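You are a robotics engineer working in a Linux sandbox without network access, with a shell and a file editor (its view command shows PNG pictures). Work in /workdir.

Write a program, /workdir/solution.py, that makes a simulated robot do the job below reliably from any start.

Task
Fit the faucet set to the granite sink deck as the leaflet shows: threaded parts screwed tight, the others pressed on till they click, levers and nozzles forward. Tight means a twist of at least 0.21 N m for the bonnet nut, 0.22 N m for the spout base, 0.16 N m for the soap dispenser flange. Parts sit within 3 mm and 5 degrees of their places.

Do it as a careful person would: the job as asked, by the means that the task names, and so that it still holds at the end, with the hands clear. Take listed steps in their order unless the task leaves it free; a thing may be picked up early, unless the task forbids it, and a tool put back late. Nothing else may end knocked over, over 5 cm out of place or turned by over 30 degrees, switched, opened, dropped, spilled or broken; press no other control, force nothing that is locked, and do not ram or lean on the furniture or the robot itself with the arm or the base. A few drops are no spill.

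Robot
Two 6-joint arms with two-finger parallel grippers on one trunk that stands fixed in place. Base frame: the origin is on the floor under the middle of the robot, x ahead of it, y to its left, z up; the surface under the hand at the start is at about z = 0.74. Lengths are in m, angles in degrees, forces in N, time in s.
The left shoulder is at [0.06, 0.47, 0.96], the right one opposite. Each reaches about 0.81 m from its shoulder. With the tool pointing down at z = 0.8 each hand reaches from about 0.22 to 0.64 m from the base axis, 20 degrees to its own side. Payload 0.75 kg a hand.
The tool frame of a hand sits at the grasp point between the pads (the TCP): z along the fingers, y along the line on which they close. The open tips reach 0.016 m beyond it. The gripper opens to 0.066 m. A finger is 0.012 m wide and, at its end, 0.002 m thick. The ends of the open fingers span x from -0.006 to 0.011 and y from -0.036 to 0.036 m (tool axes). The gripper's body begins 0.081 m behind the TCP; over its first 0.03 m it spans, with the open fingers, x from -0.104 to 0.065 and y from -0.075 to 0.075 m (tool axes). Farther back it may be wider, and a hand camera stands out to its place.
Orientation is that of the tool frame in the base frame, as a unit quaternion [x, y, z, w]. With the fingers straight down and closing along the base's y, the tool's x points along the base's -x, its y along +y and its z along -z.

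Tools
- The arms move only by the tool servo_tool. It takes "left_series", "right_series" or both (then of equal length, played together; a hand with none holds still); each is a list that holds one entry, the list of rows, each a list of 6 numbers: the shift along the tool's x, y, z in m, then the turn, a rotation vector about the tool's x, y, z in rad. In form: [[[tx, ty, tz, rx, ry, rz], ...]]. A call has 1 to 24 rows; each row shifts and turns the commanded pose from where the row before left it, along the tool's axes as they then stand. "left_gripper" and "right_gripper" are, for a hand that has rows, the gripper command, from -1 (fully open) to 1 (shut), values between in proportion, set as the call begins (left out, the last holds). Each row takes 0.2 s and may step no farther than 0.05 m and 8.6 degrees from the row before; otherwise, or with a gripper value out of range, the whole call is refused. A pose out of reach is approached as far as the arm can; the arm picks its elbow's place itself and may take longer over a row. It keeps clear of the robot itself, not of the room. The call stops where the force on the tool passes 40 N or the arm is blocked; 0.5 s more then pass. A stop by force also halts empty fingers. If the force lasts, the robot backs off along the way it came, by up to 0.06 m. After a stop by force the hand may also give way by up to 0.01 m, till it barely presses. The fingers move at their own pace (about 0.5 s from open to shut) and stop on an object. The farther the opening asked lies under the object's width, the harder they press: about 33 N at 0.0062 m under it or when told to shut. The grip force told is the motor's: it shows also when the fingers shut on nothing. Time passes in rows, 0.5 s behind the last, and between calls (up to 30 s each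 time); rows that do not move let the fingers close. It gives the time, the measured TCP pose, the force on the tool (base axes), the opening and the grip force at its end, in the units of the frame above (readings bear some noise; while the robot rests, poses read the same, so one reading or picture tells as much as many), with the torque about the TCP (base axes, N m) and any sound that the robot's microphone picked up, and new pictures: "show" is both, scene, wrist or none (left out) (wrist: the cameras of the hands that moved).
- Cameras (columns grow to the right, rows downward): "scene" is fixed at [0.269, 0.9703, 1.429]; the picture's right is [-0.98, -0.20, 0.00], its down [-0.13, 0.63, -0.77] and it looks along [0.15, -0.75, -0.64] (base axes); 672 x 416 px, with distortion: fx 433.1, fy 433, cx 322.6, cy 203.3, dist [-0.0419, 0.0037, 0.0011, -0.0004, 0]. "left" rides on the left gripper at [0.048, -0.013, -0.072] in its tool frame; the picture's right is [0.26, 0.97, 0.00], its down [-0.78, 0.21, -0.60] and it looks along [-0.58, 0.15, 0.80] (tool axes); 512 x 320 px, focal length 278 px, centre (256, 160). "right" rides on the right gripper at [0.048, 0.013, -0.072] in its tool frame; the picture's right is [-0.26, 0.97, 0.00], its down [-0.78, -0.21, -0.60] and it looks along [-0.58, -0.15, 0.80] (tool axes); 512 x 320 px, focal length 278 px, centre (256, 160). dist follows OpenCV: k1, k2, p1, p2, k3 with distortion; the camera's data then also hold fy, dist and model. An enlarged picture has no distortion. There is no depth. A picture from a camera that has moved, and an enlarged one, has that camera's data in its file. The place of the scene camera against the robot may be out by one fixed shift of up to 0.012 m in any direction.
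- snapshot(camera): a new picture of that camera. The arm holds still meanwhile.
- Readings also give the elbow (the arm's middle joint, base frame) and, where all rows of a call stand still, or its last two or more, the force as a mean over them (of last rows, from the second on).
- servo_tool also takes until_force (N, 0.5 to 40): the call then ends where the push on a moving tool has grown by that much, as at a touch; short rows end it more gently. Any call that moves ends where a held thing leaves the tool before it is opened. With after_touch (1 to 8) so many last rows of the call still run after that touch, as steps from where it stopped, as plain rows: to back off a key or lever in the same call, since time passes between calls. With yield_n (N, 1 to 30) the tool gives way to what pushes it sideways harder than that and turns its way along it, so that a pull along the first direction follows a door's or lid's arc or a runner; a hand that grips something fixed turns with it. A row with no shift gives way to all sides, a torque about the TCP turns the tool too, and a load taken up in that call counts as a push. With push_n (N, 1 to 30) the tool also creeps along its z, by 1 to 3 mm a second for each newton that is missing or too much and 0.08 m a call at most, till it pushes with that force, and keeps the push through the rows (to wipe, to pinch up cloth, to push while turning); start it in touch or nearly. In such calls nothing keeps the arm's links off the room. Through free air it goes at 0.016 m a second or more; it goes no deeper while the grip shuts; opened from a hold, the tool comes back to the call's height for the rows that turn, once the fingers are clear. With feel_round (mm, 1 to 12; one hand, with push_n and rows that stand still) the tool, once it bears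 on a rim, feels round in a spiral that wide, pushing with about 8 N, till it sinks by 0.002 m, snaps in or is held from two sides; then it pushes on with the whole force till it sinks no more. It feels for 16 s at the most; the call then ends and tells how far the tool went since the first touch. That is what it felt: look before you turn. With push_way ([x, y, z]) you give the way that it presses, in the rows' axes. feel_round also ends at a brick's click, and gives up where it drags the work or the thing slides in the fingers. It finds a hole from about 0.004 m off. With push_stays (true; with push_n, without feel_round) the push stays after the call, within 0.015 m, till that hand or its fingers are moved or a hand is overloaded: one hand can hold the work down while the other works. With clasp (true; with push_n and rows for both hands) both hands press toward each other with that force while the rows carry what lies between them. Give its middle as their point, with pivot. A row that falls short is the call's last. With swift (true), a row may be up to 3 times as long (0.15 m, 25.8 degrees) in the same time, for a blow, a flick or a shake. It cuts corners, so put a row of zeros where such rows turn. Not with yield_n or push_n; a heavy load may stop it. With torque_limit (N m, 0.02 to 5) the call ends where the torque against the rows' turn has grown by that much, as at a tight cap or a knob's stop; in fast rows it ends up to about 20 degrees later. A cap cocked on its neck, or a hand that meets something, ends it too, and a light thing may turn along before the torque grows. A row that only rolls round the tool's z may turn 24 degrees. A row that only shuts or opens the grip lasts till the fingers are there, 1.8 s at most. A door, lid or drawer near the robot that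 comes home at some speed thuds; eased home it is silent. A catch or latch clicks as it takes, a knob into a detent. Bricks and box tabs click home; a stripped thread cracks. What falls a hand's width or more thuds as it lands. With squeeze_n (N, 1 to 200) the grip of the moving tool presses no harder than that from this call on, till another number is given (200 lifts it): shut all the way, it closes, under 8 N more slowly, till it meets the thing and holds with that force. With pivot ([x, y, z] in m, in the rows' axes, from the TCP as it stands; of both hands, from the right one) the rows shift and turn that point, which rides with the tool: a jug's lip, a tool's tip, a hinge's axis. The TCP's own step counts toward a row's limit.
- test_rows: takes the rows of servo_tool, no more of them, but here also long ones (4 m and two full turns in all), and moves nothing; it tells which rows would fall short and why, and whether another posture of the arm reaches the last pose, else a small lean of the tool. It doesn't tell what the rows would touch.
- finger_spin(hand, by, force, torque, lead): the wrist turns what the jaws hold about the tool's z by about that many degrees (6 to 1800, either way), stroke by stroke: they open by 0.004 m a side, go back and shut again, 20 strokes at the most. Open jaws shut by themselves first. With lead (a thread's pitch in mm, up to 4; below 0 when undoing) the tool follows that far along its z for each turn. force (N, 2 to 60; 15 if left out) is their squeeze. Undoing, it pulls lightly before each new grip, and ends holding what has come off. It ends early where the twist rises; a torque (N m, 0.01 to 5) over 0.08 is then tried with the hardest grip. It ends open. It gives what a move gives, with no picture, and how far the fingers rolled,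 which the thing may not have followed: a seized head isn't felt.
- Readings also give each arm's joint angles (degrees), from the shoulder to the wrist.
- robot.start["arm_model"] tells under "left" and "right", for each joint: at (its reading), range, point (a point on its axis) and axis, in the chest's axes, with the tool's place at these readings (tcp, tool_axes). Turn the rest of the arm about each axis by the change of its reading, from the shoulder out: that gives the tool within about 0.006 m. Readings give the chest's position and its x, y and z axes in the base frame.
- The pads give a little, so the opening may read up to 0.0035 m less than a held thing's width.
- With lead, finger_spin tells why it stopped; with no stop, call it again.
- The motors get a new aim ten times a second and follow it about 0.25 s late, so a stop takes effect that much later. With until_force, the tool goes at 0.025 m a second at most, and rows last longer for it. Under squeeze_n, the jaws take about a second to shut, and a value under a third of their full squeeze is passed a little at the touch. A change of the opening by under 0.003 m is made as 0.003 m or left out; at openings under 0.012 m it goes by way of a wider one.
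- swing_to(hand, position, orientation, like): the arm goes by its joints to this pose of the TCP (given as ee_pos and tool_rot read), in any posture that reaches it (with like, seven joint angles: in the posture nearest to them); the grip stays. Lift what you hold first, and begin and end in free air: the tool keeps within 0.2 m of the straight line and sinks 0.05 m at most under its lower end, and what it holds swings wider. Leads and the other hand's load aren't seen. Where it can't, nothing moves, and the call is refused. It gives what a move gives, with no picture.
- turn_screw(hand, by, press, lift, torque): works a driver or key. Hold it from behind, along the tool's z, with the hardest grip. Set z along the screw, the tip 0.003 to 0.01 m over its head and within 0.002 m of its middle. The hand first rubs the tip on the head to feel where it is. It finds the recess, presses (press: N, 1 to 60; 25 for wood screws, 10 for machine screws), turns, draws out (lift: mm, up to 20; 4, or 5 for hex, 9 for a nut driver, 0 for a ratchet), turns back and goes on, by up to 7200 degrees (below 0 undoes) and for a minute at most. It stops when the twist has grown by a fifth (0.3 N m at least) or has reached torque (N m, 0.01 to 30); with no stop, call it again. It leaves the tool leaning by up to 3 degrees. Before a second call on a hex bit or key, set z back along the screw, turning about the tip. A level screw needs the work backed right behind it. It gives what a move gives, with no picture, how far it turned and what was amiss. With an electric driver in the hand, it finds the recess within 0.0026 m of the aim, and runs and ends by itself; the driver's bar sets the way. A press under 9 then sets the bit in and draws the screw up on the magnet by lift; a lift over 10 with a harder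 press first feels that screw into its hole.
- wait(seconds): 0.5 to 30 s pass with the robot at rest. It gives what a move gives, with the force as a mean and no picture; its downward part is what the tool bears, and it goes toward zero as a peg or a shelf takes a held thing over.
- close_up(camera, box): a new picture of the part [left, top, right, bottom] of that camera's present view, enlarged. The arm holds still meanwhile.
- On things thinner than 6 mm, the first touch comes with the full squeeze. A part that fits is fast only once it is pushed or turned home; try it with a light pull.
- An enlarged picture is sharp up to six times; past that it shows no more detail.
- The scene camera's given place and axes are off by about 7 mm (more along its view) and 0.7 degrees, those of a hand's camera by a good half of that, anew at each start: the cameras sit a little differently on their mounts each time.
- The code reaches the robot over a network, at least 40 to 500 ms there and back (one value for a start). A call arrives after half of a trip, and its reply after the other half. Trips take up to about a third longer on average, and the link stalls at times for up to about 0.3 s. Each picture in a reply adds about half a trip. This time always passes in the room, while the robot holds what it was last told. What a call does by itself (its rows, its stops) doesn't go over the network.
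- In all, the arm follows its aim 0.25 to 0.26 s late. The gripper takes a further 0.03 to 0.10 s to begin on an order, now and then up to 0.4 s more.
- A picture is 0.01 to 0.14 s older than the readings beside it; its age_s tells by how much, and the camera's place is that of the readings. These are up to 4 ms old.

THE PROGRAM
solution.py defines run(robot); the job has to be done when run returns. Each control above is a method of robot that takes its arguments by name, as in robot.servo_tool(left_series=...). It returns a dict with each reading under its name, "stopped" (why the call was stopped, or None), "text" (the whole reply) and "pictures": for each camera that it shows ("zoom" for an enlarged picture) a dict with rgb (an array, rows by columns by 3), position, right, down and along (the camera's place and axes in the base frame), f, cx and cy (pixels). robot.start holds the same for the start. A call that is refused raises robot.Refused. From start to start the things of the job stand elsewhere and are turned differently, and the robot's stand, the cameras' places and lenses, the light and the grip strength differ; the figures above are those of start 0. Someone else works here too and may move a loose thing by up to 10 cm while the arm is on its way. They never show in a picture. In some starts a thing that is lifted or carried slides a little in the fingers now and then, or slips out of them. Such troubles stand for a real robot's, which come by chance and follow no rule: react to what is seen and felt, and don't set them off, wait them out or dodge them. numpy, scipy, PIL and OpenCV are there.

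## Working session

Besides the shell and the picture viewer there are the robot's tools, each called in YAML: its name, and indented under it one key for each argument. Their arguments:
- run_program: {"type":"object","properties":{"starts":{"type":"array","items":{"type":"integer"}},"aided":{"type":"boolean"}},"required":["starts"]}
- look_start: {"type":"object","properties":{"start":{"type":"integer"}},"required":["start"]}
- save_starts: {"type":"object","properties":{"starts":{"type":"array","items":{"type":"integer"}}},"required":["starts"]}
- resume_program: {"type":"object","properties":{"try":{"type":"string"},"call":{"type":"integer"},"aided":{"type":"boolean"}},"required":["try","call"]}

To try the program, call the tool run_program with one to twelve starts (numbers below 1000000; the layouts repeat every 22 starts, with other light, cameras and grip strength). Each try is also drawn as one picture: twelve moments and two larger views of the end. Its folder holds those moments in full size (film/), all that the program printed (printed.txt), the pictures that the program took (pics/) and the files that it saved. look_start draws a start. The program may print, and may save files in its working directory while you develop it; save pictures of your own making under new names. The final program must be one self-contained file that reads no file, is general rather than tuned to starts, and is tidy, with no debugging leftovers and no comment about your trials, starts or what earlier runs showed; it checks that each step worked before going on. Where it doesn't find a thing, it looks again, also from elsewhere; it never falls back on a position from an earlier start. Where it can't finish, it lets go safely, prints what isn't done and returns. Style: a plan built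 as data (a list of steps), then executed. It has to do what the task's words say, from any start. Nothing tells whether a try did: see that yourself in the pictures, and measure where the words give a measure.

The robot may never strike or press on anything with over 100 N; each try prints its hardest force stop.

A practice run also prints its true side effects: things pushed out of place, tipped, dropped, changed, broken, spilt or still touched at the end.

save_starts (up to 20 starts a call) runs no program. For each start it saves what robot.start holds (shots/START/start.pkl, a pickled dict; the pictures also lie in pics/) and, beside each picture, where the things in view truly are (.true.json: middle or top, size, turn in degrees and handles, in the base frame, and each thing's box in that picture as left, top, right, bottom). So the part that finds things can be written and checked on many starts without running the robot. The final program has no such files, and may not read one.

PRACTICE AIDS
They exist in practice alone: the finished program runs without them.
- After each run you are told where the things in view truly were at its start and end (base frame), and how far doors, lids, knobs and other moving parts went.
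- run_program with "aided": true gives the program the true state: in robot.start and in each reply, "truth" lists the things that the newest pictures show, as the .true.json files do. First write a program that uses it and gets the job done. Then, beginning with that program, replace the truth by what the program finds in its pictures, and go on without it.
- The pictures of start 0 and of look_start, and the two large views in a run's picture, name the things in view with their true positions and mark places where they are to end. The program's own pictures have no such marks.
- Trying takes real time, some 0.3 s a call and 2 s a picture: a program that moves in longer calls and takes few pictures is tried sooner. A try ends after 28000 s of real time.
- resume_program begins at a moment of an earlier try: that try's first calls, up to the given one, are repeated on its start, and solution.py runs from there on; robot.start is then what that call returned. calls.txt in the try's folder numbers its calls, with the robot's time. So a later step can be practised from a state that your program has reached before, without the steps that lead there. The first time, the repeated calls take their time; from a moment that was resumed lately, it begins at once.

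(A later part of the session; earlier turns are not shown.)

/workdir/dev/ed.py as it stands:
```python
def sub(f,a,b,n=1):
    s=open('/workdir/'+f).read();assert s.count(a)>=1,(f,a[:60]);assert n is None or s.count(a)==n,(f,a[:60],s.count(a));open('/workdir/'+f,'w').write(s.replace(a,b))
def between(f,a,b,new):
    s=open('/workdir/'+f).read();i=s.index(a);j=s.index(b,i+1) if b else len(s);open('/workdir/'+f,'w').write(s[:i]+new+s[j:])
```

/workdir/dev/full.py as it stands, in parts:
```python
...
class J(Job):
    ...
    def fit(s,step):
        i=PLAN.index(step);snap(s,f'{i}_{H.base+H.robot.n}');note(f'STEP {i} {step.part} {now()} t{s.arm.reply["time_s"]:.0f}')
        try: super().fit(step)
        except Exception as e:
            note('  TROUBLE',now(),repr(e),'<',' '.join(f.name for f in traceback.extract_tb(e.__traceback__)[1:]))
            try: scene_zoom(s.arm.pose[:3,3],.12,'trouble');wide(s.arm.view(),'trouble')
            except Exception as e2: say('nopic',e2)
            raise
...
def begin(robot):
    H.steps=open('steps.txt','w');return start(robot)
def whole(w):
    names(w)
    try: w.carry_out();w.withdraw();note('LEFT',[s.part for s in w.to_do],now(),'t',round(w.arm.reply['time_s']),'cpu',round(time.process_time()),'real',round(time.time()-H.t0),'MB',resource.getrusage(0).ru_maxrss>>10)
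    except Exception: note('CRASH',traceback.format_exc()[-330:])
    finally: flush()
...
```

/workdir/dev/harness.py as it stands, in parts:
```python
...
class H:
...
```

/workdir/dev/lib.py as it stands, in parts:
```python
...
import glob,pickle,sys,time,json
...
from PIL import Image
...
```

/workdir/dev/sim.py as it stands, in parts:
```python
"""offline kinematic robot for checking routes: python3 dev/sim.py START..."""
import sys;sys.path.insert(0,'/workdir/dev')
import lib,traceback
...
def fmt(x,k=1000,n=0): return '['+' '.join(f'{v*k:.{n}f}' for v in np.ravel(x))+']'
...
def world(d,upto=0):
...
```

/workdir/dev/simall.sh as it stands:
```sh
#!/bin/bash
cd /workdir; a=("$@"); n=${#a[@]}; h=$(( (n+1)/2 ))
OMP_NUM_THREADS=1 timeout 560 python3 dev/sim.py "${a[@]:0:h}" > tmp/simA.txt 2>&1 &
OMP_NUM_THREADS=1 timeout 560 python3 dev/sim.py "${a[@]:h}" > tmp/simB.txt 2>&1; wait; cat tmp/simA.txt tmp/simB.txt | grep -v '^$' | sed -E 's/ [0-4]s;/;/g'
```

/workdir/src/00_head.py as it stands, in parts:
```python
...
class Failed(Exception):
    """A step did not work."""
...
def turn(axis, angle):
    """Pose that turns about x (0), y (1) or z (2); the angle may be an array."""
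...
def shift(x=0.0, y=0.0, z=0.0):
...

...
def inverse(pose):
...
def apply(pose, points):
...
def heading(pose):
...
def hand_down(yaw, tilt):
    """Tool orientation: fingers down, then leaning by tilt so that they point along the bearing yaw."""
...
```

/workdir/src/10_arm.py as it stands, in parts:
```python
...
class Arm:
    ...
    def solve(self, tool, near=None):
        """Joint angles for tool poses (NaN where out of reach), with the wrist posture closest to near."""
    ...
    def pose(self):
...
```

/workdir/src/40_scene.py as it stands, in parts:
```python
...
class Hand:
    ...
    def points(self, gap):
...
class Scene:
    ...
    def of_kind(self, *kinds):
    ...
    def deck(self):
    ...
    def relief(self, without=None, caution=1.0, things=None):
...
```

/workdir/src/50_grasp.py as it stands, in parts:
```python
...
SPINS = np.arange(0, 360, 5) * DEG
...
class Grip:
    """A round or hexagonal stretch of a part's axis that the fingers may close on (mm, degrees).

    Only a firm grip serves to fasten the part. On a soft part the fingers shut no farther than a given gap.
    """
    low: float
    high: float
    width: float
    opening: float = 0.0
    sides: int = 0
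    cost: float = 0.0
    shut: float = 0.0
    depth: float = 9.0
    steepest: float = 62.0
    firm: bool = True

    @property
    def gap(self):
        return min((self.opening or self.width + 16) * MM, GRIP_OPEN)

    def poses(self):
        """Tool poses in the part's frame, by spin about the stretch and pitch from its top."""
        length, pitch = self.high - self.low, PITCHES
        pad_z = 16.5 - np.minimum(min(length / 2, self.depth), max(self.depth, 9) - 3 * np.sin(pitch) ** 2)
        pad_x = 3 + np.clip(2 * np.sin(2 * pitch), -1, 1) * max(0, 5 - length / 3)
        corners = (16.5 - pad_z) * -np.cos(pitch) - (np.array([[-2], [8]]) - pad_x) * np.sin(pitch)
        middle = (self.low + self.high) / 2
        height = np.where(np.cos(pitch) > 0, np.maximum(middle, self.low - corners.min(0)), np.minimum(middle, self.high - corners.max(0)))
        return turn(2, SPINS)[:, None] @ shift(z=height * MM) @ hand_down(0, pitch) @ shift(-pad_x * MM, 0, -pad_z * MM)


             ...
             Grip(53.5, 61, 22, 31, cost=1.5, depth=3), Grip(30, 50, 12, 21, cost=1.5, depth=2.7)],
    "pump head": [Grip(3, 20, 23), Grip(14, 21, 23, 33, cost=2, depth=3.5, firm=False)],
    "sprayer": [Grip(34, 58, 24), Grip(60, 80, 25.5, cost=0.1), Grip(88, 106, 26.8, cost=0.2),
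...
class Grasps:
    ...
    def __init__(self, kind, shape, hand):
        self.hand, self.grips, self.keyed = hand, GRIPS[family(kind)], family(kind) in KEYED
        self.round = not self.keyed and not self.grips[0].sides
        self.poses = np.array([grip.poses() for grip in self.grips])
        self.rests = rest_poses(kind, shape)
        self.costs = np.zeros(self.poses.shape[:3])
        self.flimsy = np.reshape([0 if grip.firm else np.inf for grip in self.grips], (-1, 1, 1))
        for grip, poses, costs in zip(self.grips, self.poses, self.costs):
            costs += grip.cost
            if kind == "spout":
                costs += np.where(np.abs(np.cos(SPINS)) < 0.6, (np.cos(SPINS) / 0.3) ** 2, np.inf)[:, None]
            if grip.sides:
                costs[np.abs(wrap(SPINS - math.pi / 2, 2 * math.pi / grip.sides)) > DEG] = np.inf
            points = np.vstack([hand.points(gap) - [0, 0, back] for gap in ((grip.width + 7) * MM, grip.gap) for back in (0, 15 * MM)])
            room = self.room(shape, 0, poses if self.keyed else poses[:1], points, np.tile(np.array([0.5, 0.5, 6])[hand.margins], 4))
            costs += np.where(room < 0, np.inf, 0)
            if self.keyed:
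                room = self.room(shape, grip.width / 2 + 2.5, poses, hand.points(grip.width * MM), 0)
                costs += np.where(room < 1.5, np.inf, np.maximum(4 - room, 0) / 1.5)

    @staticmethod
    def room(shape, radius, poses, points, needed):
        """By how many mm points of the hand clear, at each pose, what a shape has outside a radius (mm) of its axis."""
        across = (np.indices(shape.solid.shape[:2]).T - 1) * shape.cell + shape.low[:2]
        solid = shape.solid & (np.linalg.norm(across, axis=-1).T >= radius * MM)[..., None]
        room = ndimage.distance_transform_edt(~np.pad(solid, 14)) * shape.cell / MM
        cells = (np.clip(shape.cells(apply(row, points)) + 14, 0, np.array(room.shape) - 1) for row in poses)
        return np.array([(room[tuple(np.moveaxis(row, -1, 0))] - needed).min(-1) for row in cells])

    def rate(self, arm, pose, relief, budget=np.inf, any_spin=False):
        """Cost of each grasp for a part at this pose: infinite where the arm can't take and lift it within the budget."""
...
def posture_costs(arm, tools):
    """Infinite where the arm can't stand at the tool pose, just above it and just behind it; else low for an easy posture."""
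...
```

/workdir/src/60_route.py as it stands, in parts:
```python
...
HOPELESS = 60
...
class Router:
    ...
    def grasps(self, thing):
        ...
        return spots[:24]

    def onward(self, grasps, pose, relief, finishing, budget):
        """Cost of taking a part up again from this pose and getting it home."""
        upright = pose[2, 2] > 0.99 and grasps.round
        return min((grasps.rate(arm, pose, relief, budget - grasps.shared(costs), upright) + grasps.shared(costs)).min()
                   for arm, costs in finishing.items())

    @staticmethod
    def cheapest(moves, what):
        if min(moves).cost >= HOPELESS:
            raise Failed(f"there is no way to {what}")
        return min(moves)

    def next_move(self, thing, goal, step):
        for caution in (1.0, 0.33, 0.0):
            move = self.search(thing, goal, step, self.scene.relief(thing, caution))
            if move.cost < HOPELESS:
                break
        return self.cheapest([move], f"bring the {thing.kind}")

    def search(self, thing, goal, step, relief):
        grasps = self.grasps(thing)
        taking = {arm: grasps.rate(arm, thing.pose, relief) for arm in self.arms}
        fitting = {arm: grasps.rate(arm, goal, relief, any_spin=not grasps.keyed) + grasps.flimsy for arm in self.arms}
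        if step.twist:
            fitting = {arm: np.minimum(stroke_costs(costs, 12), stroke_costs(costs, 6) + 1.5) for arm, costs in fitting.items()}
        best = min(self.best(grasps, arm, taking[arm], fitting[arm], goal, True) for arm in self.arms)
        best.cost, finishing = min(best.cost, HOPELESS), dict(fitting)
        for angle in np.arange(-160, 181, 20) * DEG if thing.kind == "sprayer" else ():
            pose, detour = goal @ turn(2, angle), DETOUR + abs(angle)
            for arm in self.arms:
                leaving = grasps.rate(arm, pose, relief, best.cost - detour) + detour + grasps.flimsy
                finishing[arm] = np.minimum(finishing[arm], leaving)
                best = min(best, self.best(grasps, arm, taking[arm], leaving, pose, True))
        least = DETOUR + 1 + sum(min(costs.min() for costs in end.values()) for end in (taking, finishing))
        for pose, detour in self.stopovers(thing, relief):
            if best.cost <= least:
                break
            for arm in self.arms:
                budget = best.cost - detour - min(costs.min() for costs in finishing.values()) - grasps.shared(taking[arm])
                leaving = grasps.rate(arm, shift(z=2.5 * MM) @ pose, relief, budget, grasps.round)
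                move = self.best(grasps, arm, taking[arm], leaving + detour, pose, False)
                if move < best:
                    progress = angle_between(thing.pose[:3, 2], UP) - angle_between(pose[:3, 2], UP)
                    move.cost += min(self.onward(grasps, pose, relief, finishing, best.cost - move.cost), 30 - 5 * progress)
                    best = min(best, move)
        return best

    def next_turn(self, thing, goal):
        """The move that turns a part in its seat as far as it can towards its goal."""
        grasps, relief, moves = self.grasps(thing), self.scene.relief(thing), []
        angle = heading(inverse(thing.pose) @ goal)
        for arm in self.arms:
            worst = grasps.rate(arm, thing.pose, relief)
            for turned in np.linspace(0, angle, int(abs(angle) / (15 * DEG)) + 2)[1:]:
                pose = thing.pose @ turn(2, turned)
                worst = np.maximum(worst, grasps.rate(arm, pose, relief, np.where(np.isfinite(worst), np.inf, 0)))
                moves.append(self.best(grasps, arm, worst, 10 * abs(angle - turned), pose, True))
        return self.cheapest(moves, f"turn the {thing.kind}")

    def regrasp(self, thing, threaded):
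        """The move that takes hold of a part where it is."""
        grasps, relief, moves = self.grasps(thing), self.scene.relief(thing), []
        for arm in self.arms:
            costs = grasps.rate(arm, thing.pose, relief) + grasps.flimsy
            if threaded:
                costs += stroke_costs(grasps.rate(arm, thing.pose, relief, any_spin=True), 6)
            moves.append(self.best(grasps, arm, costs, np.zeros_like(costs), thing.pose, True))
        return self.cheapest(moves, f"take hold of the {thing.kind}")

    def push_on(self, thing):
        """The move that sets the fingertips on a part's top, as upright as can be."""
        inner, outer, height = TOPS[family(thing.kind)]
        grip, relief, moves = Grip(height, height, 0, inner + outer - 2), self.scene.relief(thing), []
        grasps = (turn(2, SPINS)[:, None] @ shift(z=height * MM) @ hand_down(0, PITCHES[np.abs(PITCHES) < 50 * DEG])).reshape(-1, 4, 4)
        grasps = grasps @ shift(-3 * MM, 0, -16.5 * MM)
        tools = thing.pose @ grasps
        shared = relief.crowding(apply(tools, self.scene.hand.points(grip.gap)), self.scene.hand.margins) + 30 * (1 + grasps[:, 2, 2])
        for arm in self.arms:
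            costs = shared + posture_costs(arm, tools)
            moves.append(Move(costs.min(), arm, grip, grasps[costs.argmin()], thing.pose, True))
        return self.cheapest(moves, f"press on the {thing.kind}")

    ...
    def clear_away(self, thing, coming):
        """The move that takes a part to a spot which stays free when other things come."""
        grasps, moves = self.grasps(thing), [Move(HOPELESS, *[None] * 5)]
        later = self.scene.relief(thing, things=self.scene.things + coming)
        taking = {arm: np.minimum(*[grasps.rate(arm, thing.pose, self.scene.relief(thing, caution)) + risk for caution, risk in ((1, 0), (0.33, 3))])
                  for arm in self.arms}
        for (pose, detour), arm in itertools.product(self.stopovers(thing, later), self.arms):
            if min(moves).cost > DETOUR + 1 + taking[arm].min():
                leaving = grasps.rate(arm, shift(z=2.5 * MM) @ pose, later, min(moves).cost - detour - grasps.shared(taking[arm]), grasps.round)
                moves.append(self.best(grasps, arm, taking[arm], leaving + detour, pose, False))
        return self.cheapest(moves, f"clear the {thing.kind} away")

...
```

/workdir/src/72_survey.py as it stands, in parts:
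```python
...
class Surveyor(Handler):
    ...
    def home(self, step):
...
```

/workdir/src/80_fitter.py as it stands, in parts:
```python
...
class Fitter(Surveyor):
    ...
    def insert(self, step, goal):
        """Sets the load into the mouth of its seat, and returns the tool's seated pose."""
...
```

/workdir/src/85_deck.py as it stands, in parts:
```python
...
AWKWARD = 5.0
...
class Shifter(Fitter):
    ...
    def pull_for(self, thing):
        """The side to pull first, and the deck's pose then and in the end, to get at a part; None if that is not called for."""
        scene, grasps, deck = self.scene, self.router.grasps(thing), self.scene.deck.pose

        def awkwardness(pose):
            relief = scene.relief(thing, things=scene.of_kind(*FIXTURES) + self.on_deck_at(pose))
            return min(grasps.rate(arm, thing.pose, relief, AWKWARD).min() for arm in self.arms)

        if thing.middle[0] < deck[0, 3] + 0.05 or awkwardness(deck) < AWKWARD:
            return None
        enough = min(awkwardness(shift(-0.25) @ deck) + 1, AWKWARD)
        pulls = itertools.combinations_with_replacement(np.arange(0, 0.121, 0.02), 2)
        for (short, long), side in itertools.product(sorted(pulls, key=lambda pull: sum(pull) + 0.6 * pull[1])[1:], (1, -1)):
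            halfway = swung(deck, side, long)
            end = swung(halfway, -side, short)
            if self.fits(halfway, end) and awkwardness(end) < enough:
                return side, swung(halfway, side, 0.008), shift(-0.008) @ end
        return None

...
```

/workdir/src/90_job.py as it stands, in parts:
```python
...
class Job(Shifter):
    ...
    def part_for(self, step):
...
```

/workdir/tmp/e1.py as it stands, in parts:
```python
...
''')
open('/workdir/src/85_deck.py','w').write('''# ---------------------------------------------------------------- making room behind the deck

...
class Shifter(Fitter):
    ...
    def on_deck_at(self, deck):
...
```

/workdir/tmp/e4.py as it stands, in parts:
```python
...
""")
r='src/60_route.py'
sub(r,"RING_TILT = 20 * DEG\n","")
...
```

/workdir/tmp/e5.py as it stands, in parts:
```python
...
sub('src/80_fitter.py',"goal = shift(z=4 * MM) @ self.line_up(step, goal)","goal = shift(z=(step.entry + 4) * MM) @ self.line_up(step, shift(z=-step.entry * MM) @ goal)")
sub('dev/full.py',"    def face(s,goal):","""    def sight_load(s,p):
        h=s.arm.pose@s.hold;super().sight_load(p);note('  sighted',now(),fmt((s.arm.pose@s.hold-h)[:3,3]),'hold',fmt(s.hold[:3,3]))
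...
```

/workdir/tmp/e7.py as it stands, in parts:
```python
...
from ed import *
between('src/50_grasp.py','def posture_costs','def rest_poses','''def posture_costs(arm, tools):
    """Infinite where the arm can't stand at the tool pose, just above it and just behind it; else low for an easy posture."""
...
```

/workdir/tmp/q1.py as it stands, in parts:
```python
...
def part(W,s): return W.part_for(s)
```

View /workdir/shots/8/pics/000_scene.png

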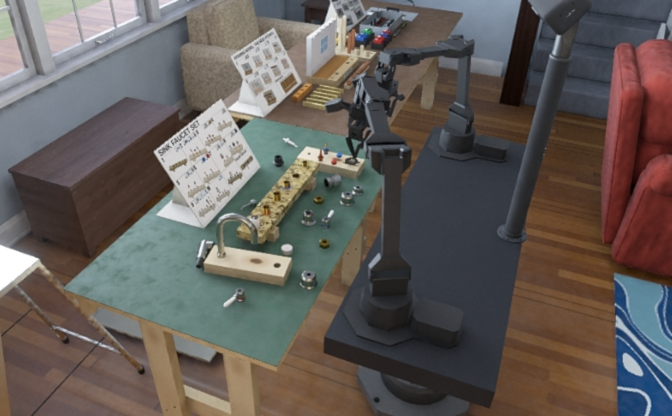

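```bash
cd /workdir; sed -n 60,112p src/15_shapes.py; sed -n 188,202p src/15_shapes.py; grep -n "grip\.low\|grip\.high\|\.low \*" src/*.py | cut -c1-140
```

```text
                faces.append(self.sample_faces(rings[k:k + 2], after[k:k + 2], normals[k], finishes[k]))
                if k:
                    edges.append(self.sample_edges(rings[k], after[k], normals[k - 1], normals[k], painted[k - 1]))
        self.points, self.tangents, self.sides, self.sharp = map(np.concatenate, zip(*edges))
        surface, normals, finishes = map(np.concatenate, zip(*faces))
        cells = self.cells(surface)
        self.solid = np.zeros(cells.max(0) + 2, bool)
        self.solid[tuple(cells.T)] = True
        self.solid = ndimage.binary_fill_holes(self.solid)
        kept = np.unique(cells // 2, axis=0, return_index=True)[1]
        self.surface, self.normals, self.finishes = surface[kept], normals[kept], finishes[kept]
        self.sparse = thinned(self.surface, 6 * MM)

    def sample_edges(self, starts, ends, one_side, other_side, painted):
        """Points along mesh edges, their directions, the normals on both sides, and which are always drawn."""
        steps = np.linalg.norm(ends - starts, axis=1) / self.spacing
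        joined = np.allclose(starts[1:], ends[:-1])
        counts = np.diff(np.rint(np.cumsum(steps)), prepend=0) if joined else np.ceil(steps - 0.3)
        edge = np.repeat(np.arange(len(starts)), counts.astype(int))
        share = (np.arange(len(edge)) - np.searchsorted(edge, edge) + 0.5) / counts[edge]
        sharp = painted | ((one_side * other_side).sum(1) < math.cos(22 * DEG))
        return (starts[edge] + share[:, None] * (ends - starts)[edge], unit(ends - starts)[edge],
                np.stack([one_side, other_side], 1)[edge], sharp[edge])

    def sample_faces(self, firsts, seconds, normals, finish):
        def shares(lengths):
            return np.linspace(0, 1, int(np.linalg.norm(lengths, axis=-1).max() / self.cell * 1.2) + 2)[:, None, None, None]

        rims = firsts + shares(seconds - firsts) * (seconds - firsts)
        points = rims[:, 0] + shares(rims[:, 1] - rims[:, 0]) * (rims[:, 1] - rims[:, 0])
        return points.reshape(-1, 3), np.broadcast_to(normals, points.shape).reshape(-1, 3), np.full(points.size // 3, finish)

    def cells(self, points):
        return np.floor((points - self.low) / self.cell + 1.5).astype(int)

    def hides(self, points, eye):
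        """Which of the points lie behind or in this shape, as seen from the eye (all in its own frame)."""
        ways = eye - points + 1e-9
        limits = np.sort((np.array([self.low, self.high])[:, None] - points) / ways, 0)
        enter, leave = np.maximum(limits[0].max(1), 0), np.minimum(limits[1].min(1), 1)
        hidden = enter < leave
        shares = np.linspace(enter[hidden], leave[hidden], 40)[..., None]
        cells = self.cells(points[hidden] + shares * ways[hidden])
        hidden[hidden] = self.solid[cells[..., 0], cells[..., 1], cells[..., 2]].any(0)
        return hidden

    def outline(self, eye):
        """Indices of the edge points that are seen as edges from the eye."""
        facing = (self.sides @ unit(eye - self.points)[..., None])[..., 0] > 0
        drawn = np.flatnonzero(np.where(self.sharp, facing.any(1), facing[:, 0] != facing[:, 1]))
        return drawn[~self.hides(self.points[drawn] + 1.6 * self.cell * unit(self.sides[drawn].sum(1)), eye)]


        "holder": Shape(lathe("black", (10.5, 20), (10.5, 0), (12, 0), (14, 2.5), (14, 14), (21.7, 14), (21.7, 17), (17, 21), (15.4, 40),
                              (11.7, 40), (10.7, 38), (10.5, 20))),
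        "pump": Shape(lathe("white", (0, 0), (2.6, 0), (2.6, 16), (6, 22), (6, 52), (11, 52), (11, 61), (3.5, 61), (3.5, 77),
                            (2.6, 78), (0, 78))),
        "pump head": Shape(lathe("chrome", (0, 12), (4, 12), (4, 0), (11.5, 0), (11.5, 20), (9.8, 21.7), (0, 22.5)),
                           tube("chrome", 3.4, [(9, 17), (40, 18.6), (43.5, 18.8), (46, 17.8), (53.5, 13.5)])),
        "sprayer": Shape(lathe("black", (0, 0), (8, 0), (10, 3), (10, 30), "chrome", (13, 30), (12.2, 50), (13.3, 76), (13.4, 109),
                               (11, 110), (0, 111)),
                         lathe("chrome", (0, 0), (9, 0), (15.1, 29.5), (13.2, 29.5), "black", (13.2, 30.5), (0, 30.5),
                               pose=sideways(97, -7)),
                         block("black", (-18, -10), (-5.5, 5.5), (61, 106))),
        "spout": Shape(lathe("brass", (0, 0), (7.5, 0), (9, 2.5), (9, 30.5), "chrome", (13.4, 30.5), (13.4, 39.5), (10, 44.5), (0, 44.5)),
                       tube("chrome", 10, [(0, 42), (0, 127), *bend, (110, 127), (110, 123)]),
                       lathe("chrome", (0, 108.2), (11.4, 108.2), (11.4, 125.5), (0, 125.5), pose=shift(x=110 * MM))),
    }
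src/70_work.py:169:            guesses.append((0, (1, 1, 1, 1, 1, 9), self.hold @ shift(z=self.grip.low * MM)))
```

```bash
cd /workdir; cat > tmp/e8.py <<'EOF'
import sys;sys.path.insert(0,'/workdir/dev')
from ed import *
f='src/50_grasp.py'
sub(f,'''    Only a firm grip serves to fasten the part. On a soft part the fingers shut no farther than a given gap.
''','''    Only a firm grip serves to fasten the part. On a soft part the fingers shut no farther than a given gap.
    The stretch may also lie on a nozzle that sticks out at some height.
''')
sub(f,'''    firm: bool = True

''','''    firm: bool = True
    nozzle: float = 0.0

    @property
    def frame(self):
        return shift(z=self.nozzle * MM) @ turn(1, math.pi / 2 * bool(self.nozzle))

''')
sub(f,'''return turn(2, SPINS)[:, None] @ shift(z=height * MM) @ hand_down(0, pitch)''','''return self.frame @ turn(2, SPINS)[:, None] @ shift(z=height * MM) @ hand_down(0, pitch)''')
sub(f,'''Grip(14, 21, 23, 33, cost=2, depth=3.5, firm=False)],''','''Grip(14, 21, 23, 33, cost=2, depth=3.5, firm=False),
                  Grip(18, 36, 6.8, 18, cost=2, firm=False, nozzle=18)],''')
sub(f,'''room = self.room(shape, 0, poses if''','''room = self.room(shape, shape.solid, poses if''')
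sub(f,'''                room = self.room(shape, grip.width / 2 + 2.5, poses, hand.points(grip.width * MM), 0)
''','''                places = apply(inverse(grip.frame), (np.moveaxis(np.indices(shape.solid.shape), 0, -1) - 1) * shape.cell + shape.low)
                outlying = shape.solid & (np.linalg.norm(places[..., :2], axis=-1) >= (grip.width / 2 + 2.5) * MM)
                room = self.room(shape, outlying, poses, hand.points(grip.width * MM), 0)
''')
between(f,'    def room(shape','        room = ndimage.distance','''    def room(shape, solid, poses, points, needed):
        """By how many mm more than needed the points of the hand clear, at each pose, some cells of a shape."""
''')
EOF
python3 tmp/e8.py; cat > tmp/q10.py <<'EOF'
import sys;sys.path.insert(0,'/workdir/dev')
from sim import *
W=world(1,18);s=PLAN[18];t=W.part_for(s);h=W.home(s);g=W.router.grasps(t)
print('home',fmt(h[:3,3]),heading(h)/DEG,'deck',fmt(W.scene.deck.pose[:3,3]),heading(W.scene.deck.pose)/DEG)
for c in (1,.33):
  rel=W.scene.relief(t,c)
  for a in W.arms:
    print(c,a.name,[(ang,round(float((g.rate(a,h@turn(2,ang*DEG),rel)+g.flimsy).min()),1)) for ang in range(-180,180,20)])
EOF
(OMP_NUM_THREADS=1 python3 dev/sim.py 8:17 | cut -c1-600) & OMP_NUM_THREADS=1 python3 tmp/q10.py | cut -c1-400; wait
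```

```text
home [618 -8 798] 179.0438839746863 deck [620 112 802] 179.0438839746863
1 left [(-180, 2.1), (-160, inf), (-140, inf), (-120, inf), (-100, 9.1), (-80, inf), (-60, inf), (-40, 3.4), (-20, inf), (0, inf), (20, inf), (40, inf), (60, 7.8), (80, inf), (100, inf), (120, 1.9), (140, 1.9), (160, 1.8)]
1 right [(-180, 1.8), (-160, 1.6), (-140, 1.5), (-120, 1.7), (-100, 3.0), (-80, 7.6), (-60, 5.5), (-40, 5.6), (-20, 6.0), (0, 5.5), (20, 3.3), (40, 3.2), (60, 3.2), (80, 5.4), (100, 6.7), (120, inf), (140, inf), (160, inf)]
0.33 left [(-180, 2.1), (-160, inf), (-140, inf), (-120, inf), (-100, 7.3), (-80, 5.8), (-60, 6.2), (-40, 3.4), (-20, 5.8), (0, 5.8), (20, 6.4), (40, 6.2), (60, 5.8), (80, inf), (100, inf), (120, 1.8), (140, 1.8), (160, 1.8)]
0.33 right [(-180, 1.8), (-160, 1.5), (-140, 1.4), (-120, 1.5), (-100, 1.9), (-80, 7.5), (-60, 5.3), (-40, 5.4), (-20, 5.8), (0, 5.3), (20, 3.3), (40, 3.2), (60, 3.2), (80, 5.2), (100, 6.5), (120, inf), (140, inf), (160, inf)]

== 8 pump head: <fit mount next_move cheapest> !!!! there is no way to bring the pump head 9s; sprayer: l17> r10 r1 43s; 70 calls 60 s
```

```bash
cd /workdir; cat > tmp/e9.py <<'EOF'
import sys;sys.path.insert(0,'/workdir/dev')
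from ed import *
f='src/60_route.py'
between(f,'    def next_move','    def search','''    def with_caution(self, search, thing, *details):
        """The move that a search finds with wide margins round all things, else with narrower ones."""
        for caution in (1.0, 0.33, 0.0):
            move = search(thing, *details, self.scene.relief(thing, caution))
            if move.cost < HOPELESS:
                return move
        raise Failed(f"there is no way to get at the {thing.kind}")

    def next_move(self, thing, goal, step):
        return self.with_caution(self.search, thing, goal, step)

    def next_turn(self, thing, goal):
        return self.with_caution(self.search_turn, thing, goal)

    def regrasp(self, thing, threaded):
        return self.with_caution(self.search_hold, thing, threaded)

    def push_on(self, thing):
        return self.with_caution(self.search_push, thing)

''')
sub(f,'''    def search(self, thing, goal, step, relief):
''','''    def search(self, thing, goal, step, relief):
        """The first move of the cheapest way to bring a part to its goal."""
''')
sub(f,'''    def next_turn(self, thing, goal):
        """The move that turns a part in its seat as far as it can towards its goal."""
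        grasps, relief, moves = self.grasps(thing), self.scene.relief(thing), []''','''    def search_turn(self, thing, goal, relief):
        """The move that turns a part in its seat as far as it can towards its goal."""
        grasps, moves = self.grasps(thing), []''')
sub(f,'''        return self.cheapest(moves, f"turn the {thing.kind}")''','''        return min(moves)''')
sub(f,'''    def regrasp(self, thing, threaded):
        """The move that takes hold of a part where it is."""
        grasps, relief, moves = self.grasps(thing), self.scene.relief(thing), []''','''    def search_hold(self, thing, threaded, relief):
        """The move that takes hold of a part where it is."""
        grasps, moves = self.grasps(thing), []''')
sub(f,'''        return self.cheapest(moves, f"take hold of the {thing.kind}")''','''        return min(moves)''')
sub(f,'''    def push_on(self, thing):
        """The move that sets''','''    def search_push(self, thing, relief):
        """The move that sets''')
sub(f,'''        grip, relief, moves = Grip(height, height, 0, inner + outer - 2), self.scene.relief(thing), []''','''        grip, moves = Grip(height, height, 0, inner + outer - 2), []''')
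sub(f,'''        return self.cheapest(moves, f"press on the {thing.kind}")''','''        return min(moves)''')
sub(f,'''        return self.cheapest(moves, f"clear the {thing.kind} away")''','''        if min(moves).cost >= HOPELESS:
            raise Failed(f"there is no way to clear the {thing.kind} away")
        return min(moves)''')
between(f,'    @staticmethod\n    def cheapest','    def with_caution','')
EOF
python3 tmp/e9.py; (OMP_NUM_THREADS=1 python3 dev/sim.py 1:18 | cut -c1-600) & cat > tmp/q11.py <<'EOF'
import sys;sys.path.insert(0,'/workdir/dev')
from sim import *
W=world(8,17);s=PLAN[17];t=W.part_for(s);g=W.router.grasps(t);a=W.arms[0]
print('finite',np.isfinite(g.costs).sum((1,2)))
T=t.pose@g.poses[2];p=posture_costs(a,T);c=g.costs[2]+p
print(np.isfinite(p).sum(),np.isfinite(c).sum())
P=W.scene.hand
for i in np.argwhere(np.isfinite(c))[np.argsort(c[np.isfinite(c)])][:14]:
    i=tuple(i);print(round(SPINS[i[0]]/DEG),round(PITCHES[i[1]]/DEG),g.costs[2][i].round(1),p[i].round(1),fmt(T[i][:3,2],1,2),fmt(a.solve(T[i]),1/DEG),'low',round((apply(T[i],P.points(.018))[:,2].min()-W.scene.table)*1e3))
for d in (0,.02,.04,.06,.25):
    rel=W.scene.relief(t,things=W.scene.of_kind(*FIXTURES)+W.on_deck_at(shift(-d)@W.scene.deck.pose));print(d,g.rate(a,t.pose,rel).min())
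EOF
OMP_NUM_THREADS=1 python3 tmp/q11.py; wait
```

```text
finite [1970 2217 2514]
94 94
140 -85 2.0 3.8 [0.54 -0.35 -0.76] [-31 65 48 -2 27 87] low 4
140 -80 2.0 3.8 [0.50 -0.43 -0.75] [-30 65 48 -16 27 100] low 4
140 -90 2.0 3.8 [0.58 -0.27 -0.77] [-33 66 46 11 29 74] low 5
140 -75 2.0 3.9 [0.45 -0.50 -0.74] [-28 66 47 -28 30 112] low 4
320 90 2.0 4.1 [0.58 -0.27 -0.77] [-33 66 47 10 28 -105] low 5
140 -95 2.0 4.1 [0.62 -0.19 -0.76] [-35 67 44 22 32 63] low 4
320 95 2.0 4.1 [0.62 -0.19 -0.76] [-34 67 45 21 31 -116] low 4
320 85 2.0 4.1 [0.54 -0.35 -0.76] [-31 65 48 -3 27 -92] low 4
320 80 2.0 4.2 [0.50 -0.43 -0.75] [-29 66 47 -16 27 -78] low 4
140 -70 2.0 4.3 [0.40 -0.57 -0.72] [-26 68 45 -37 33 122] low 3
320 75 2.0 4.4 [0.45 -0.50 -0.74] [-27 66 46 -28 30 -67] low 4
135 -100 2.0 4.5 [0.70 -0.14 -0.70] [-37 66 48 41 29 44] low 4
320 100 2.0 4.7 [0.65 -0.11 -0.75] [-36 68 42 30 36 -124] low 4
135 -95 2.0 4.7 [0.67 -0.22 -0.70] [-35 65 51 32 23 53] low 4
0 inf
0.02 inf
0.04 inf
0.06 6.12827728126171
0.25 5.838452836674527

== 1 sprayer: l15> r11 r18 r16 r8 r9 r6 37s; spout: l11 (vis0.0) 8s; 102 calls 46 s
```

```bash
cd /workdir; cat > tmp/e10.py <<'EOF'
import sys;sys.path.insert(0,'/workdir/dev')
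from ed import *
f='src/85_deck.py'
sub(f,'''relief, AWKWARD).min() for arm in self.arms)''','''relief, 2 * AWKWARD).min() for arm in self.arms)''')
sub(f,'''        enough = min(awkwardness(shift(-0.25) @ deck) + 1, AWKWARD)
''','''        enough = awkwardness(shift(-0.25) @ deck) + 1
        if awkwardness(deck) <= enough:
            return None
''')
EOF
python3 tmp/e10.py; grep -h LEFT runs/033_*/steps.txt | cut -c1-40,150-400 | head; grep -h -o "t [0-9]* cpu.*" runs/033_*/steps.txt; dev/simall.sh 8:17 6 5:12 13:12 | cut -c1-900
```

```text
LEFT ['spout'] #1486 t 3955 cpu 424 real
LEFT ['gasket', 'blue cartridge', 'red c'red button', 'cap', 'cover', 'flange', 'holder', 'pump', 'pump head', 'sprayer', 'spout'] #292 t 902 cpu 132 real 969 MB 292
LEFT ['pump', 'pump head', 'sprayer', 's
LEFT ['gasket', 'blue cartridge', 'red c'red button', 'cap', 'cover', 'flange', 'holder', 'pump', 'pump head', 'sprayer', 'spout'] #269 t 952 cpu 128 real 973 MB 293
LEFT ['gasket', 'blue cartridge', 'red c'red button', 'cap', 'cover', 'flange', 'holder', 'pump', 'pump head', 'sprayer', 'spout'] #439 t 1255 cpu 186 real 1308 MB 293
LEFT ['gasket', 'blue cartridge', 'red c'red button', 'cap', 'cover', 'flange', 'holder', 'pump', 'pump head', 'sprayer', 'spout'] #273 t 832 cpu 133 real 913 MB 294
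t 3955 cpu 424 real 4741 MB 346
t 902 cpu 132 real 969 MB 292
t 2642 cpu 274 real 3305 MB 308
t 952 cpu 128 real 973 MB 293
t 1255 cpu 186 real 1308 MB 293
t 832 cpu 133 real 913 MB 294
== 8 pump head: [cover]l1 (DRAG -1 [-43 -6] 16 True) l13> r1 16s; sprayer: [cover]l1 (DRAG -1 [43 6] 0 True) l17> r10 r1 38s; 121 calls 62 s
== 6 red cartridge: r4> l0; nut: [cold lever]r3> [pump head]l4> [cap]l3> [hot lever]l4> [soap stud]r1 (DRAG 1 [-43 6] -16 True) [cover]r4> [air gap body]l0 (DRAG -1 [-24 5] -7 True) r17> l1 26s; escutcheon: r5> l1; cover: r9> l5 8s; pump head: [holder]r0 (DRAG 1 [43 1] 8 True) [cover]l1 (DRAG -1 [23 2] -0 True) r1 5s; sprayer: l14> r10 r1 43s; 611 calls 116 s
== 5 cap: [air gap body]l1 (DRAG -1 [-34 -3] 12 True) l2; cover: r7> l4 9s; pump: r4 (vis0.0) (look0.6); pump head: l11> r1 14s; sprayer: [cover]l1 (DRAG -1 [34 3] 0 True) l14> r10 r1 41s; spout: l3 9s; 250 calls 82 s
== 13 cap: [pump head]l4> [air gap body]l0 (DRAG -1 [-34 -4] 12 True) l4 8s; cover: [cap]l1 (DRAG -1 [33 4] 0 True) l7 9s; flange: r1 (str80); holder: r14> r2 (top40) 6s; pump: r4 (look0.6); pump head: l4> r1 (top30); sprayer: l14> r10 r17 r6 r6 32s; spout: l5 (GLIDE) 8s; 271 calls 70 s
```

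```bash
cd /workdir; python3 - <<'EOF'
import sys;sys.path.insert(0,'/workdir/dev')
from ed import *
sub('dev/full.py','''        try: super().fit(step)
''','''        if s.arm.reply["time_s"]>getattr(H,'cap',1e9): raise TimeoutError
        try: super().fit(step)
''')
EOF
cat > solution.py <<'EOF'
import sys; sys.path.insert(0,'/workdir/dev')
from full import *
import lib
def run(robot):
    lib.ATTEMPTS=4;H.cap=3800
    whole(J(begin(robot),PLAN))
EOF
cp -r src tmp/src_039
OMP_NUM_THREADS=1 python3 -c "import sys;sys.path.insert(0,'.');import solution"
```

```text
(no output)
```

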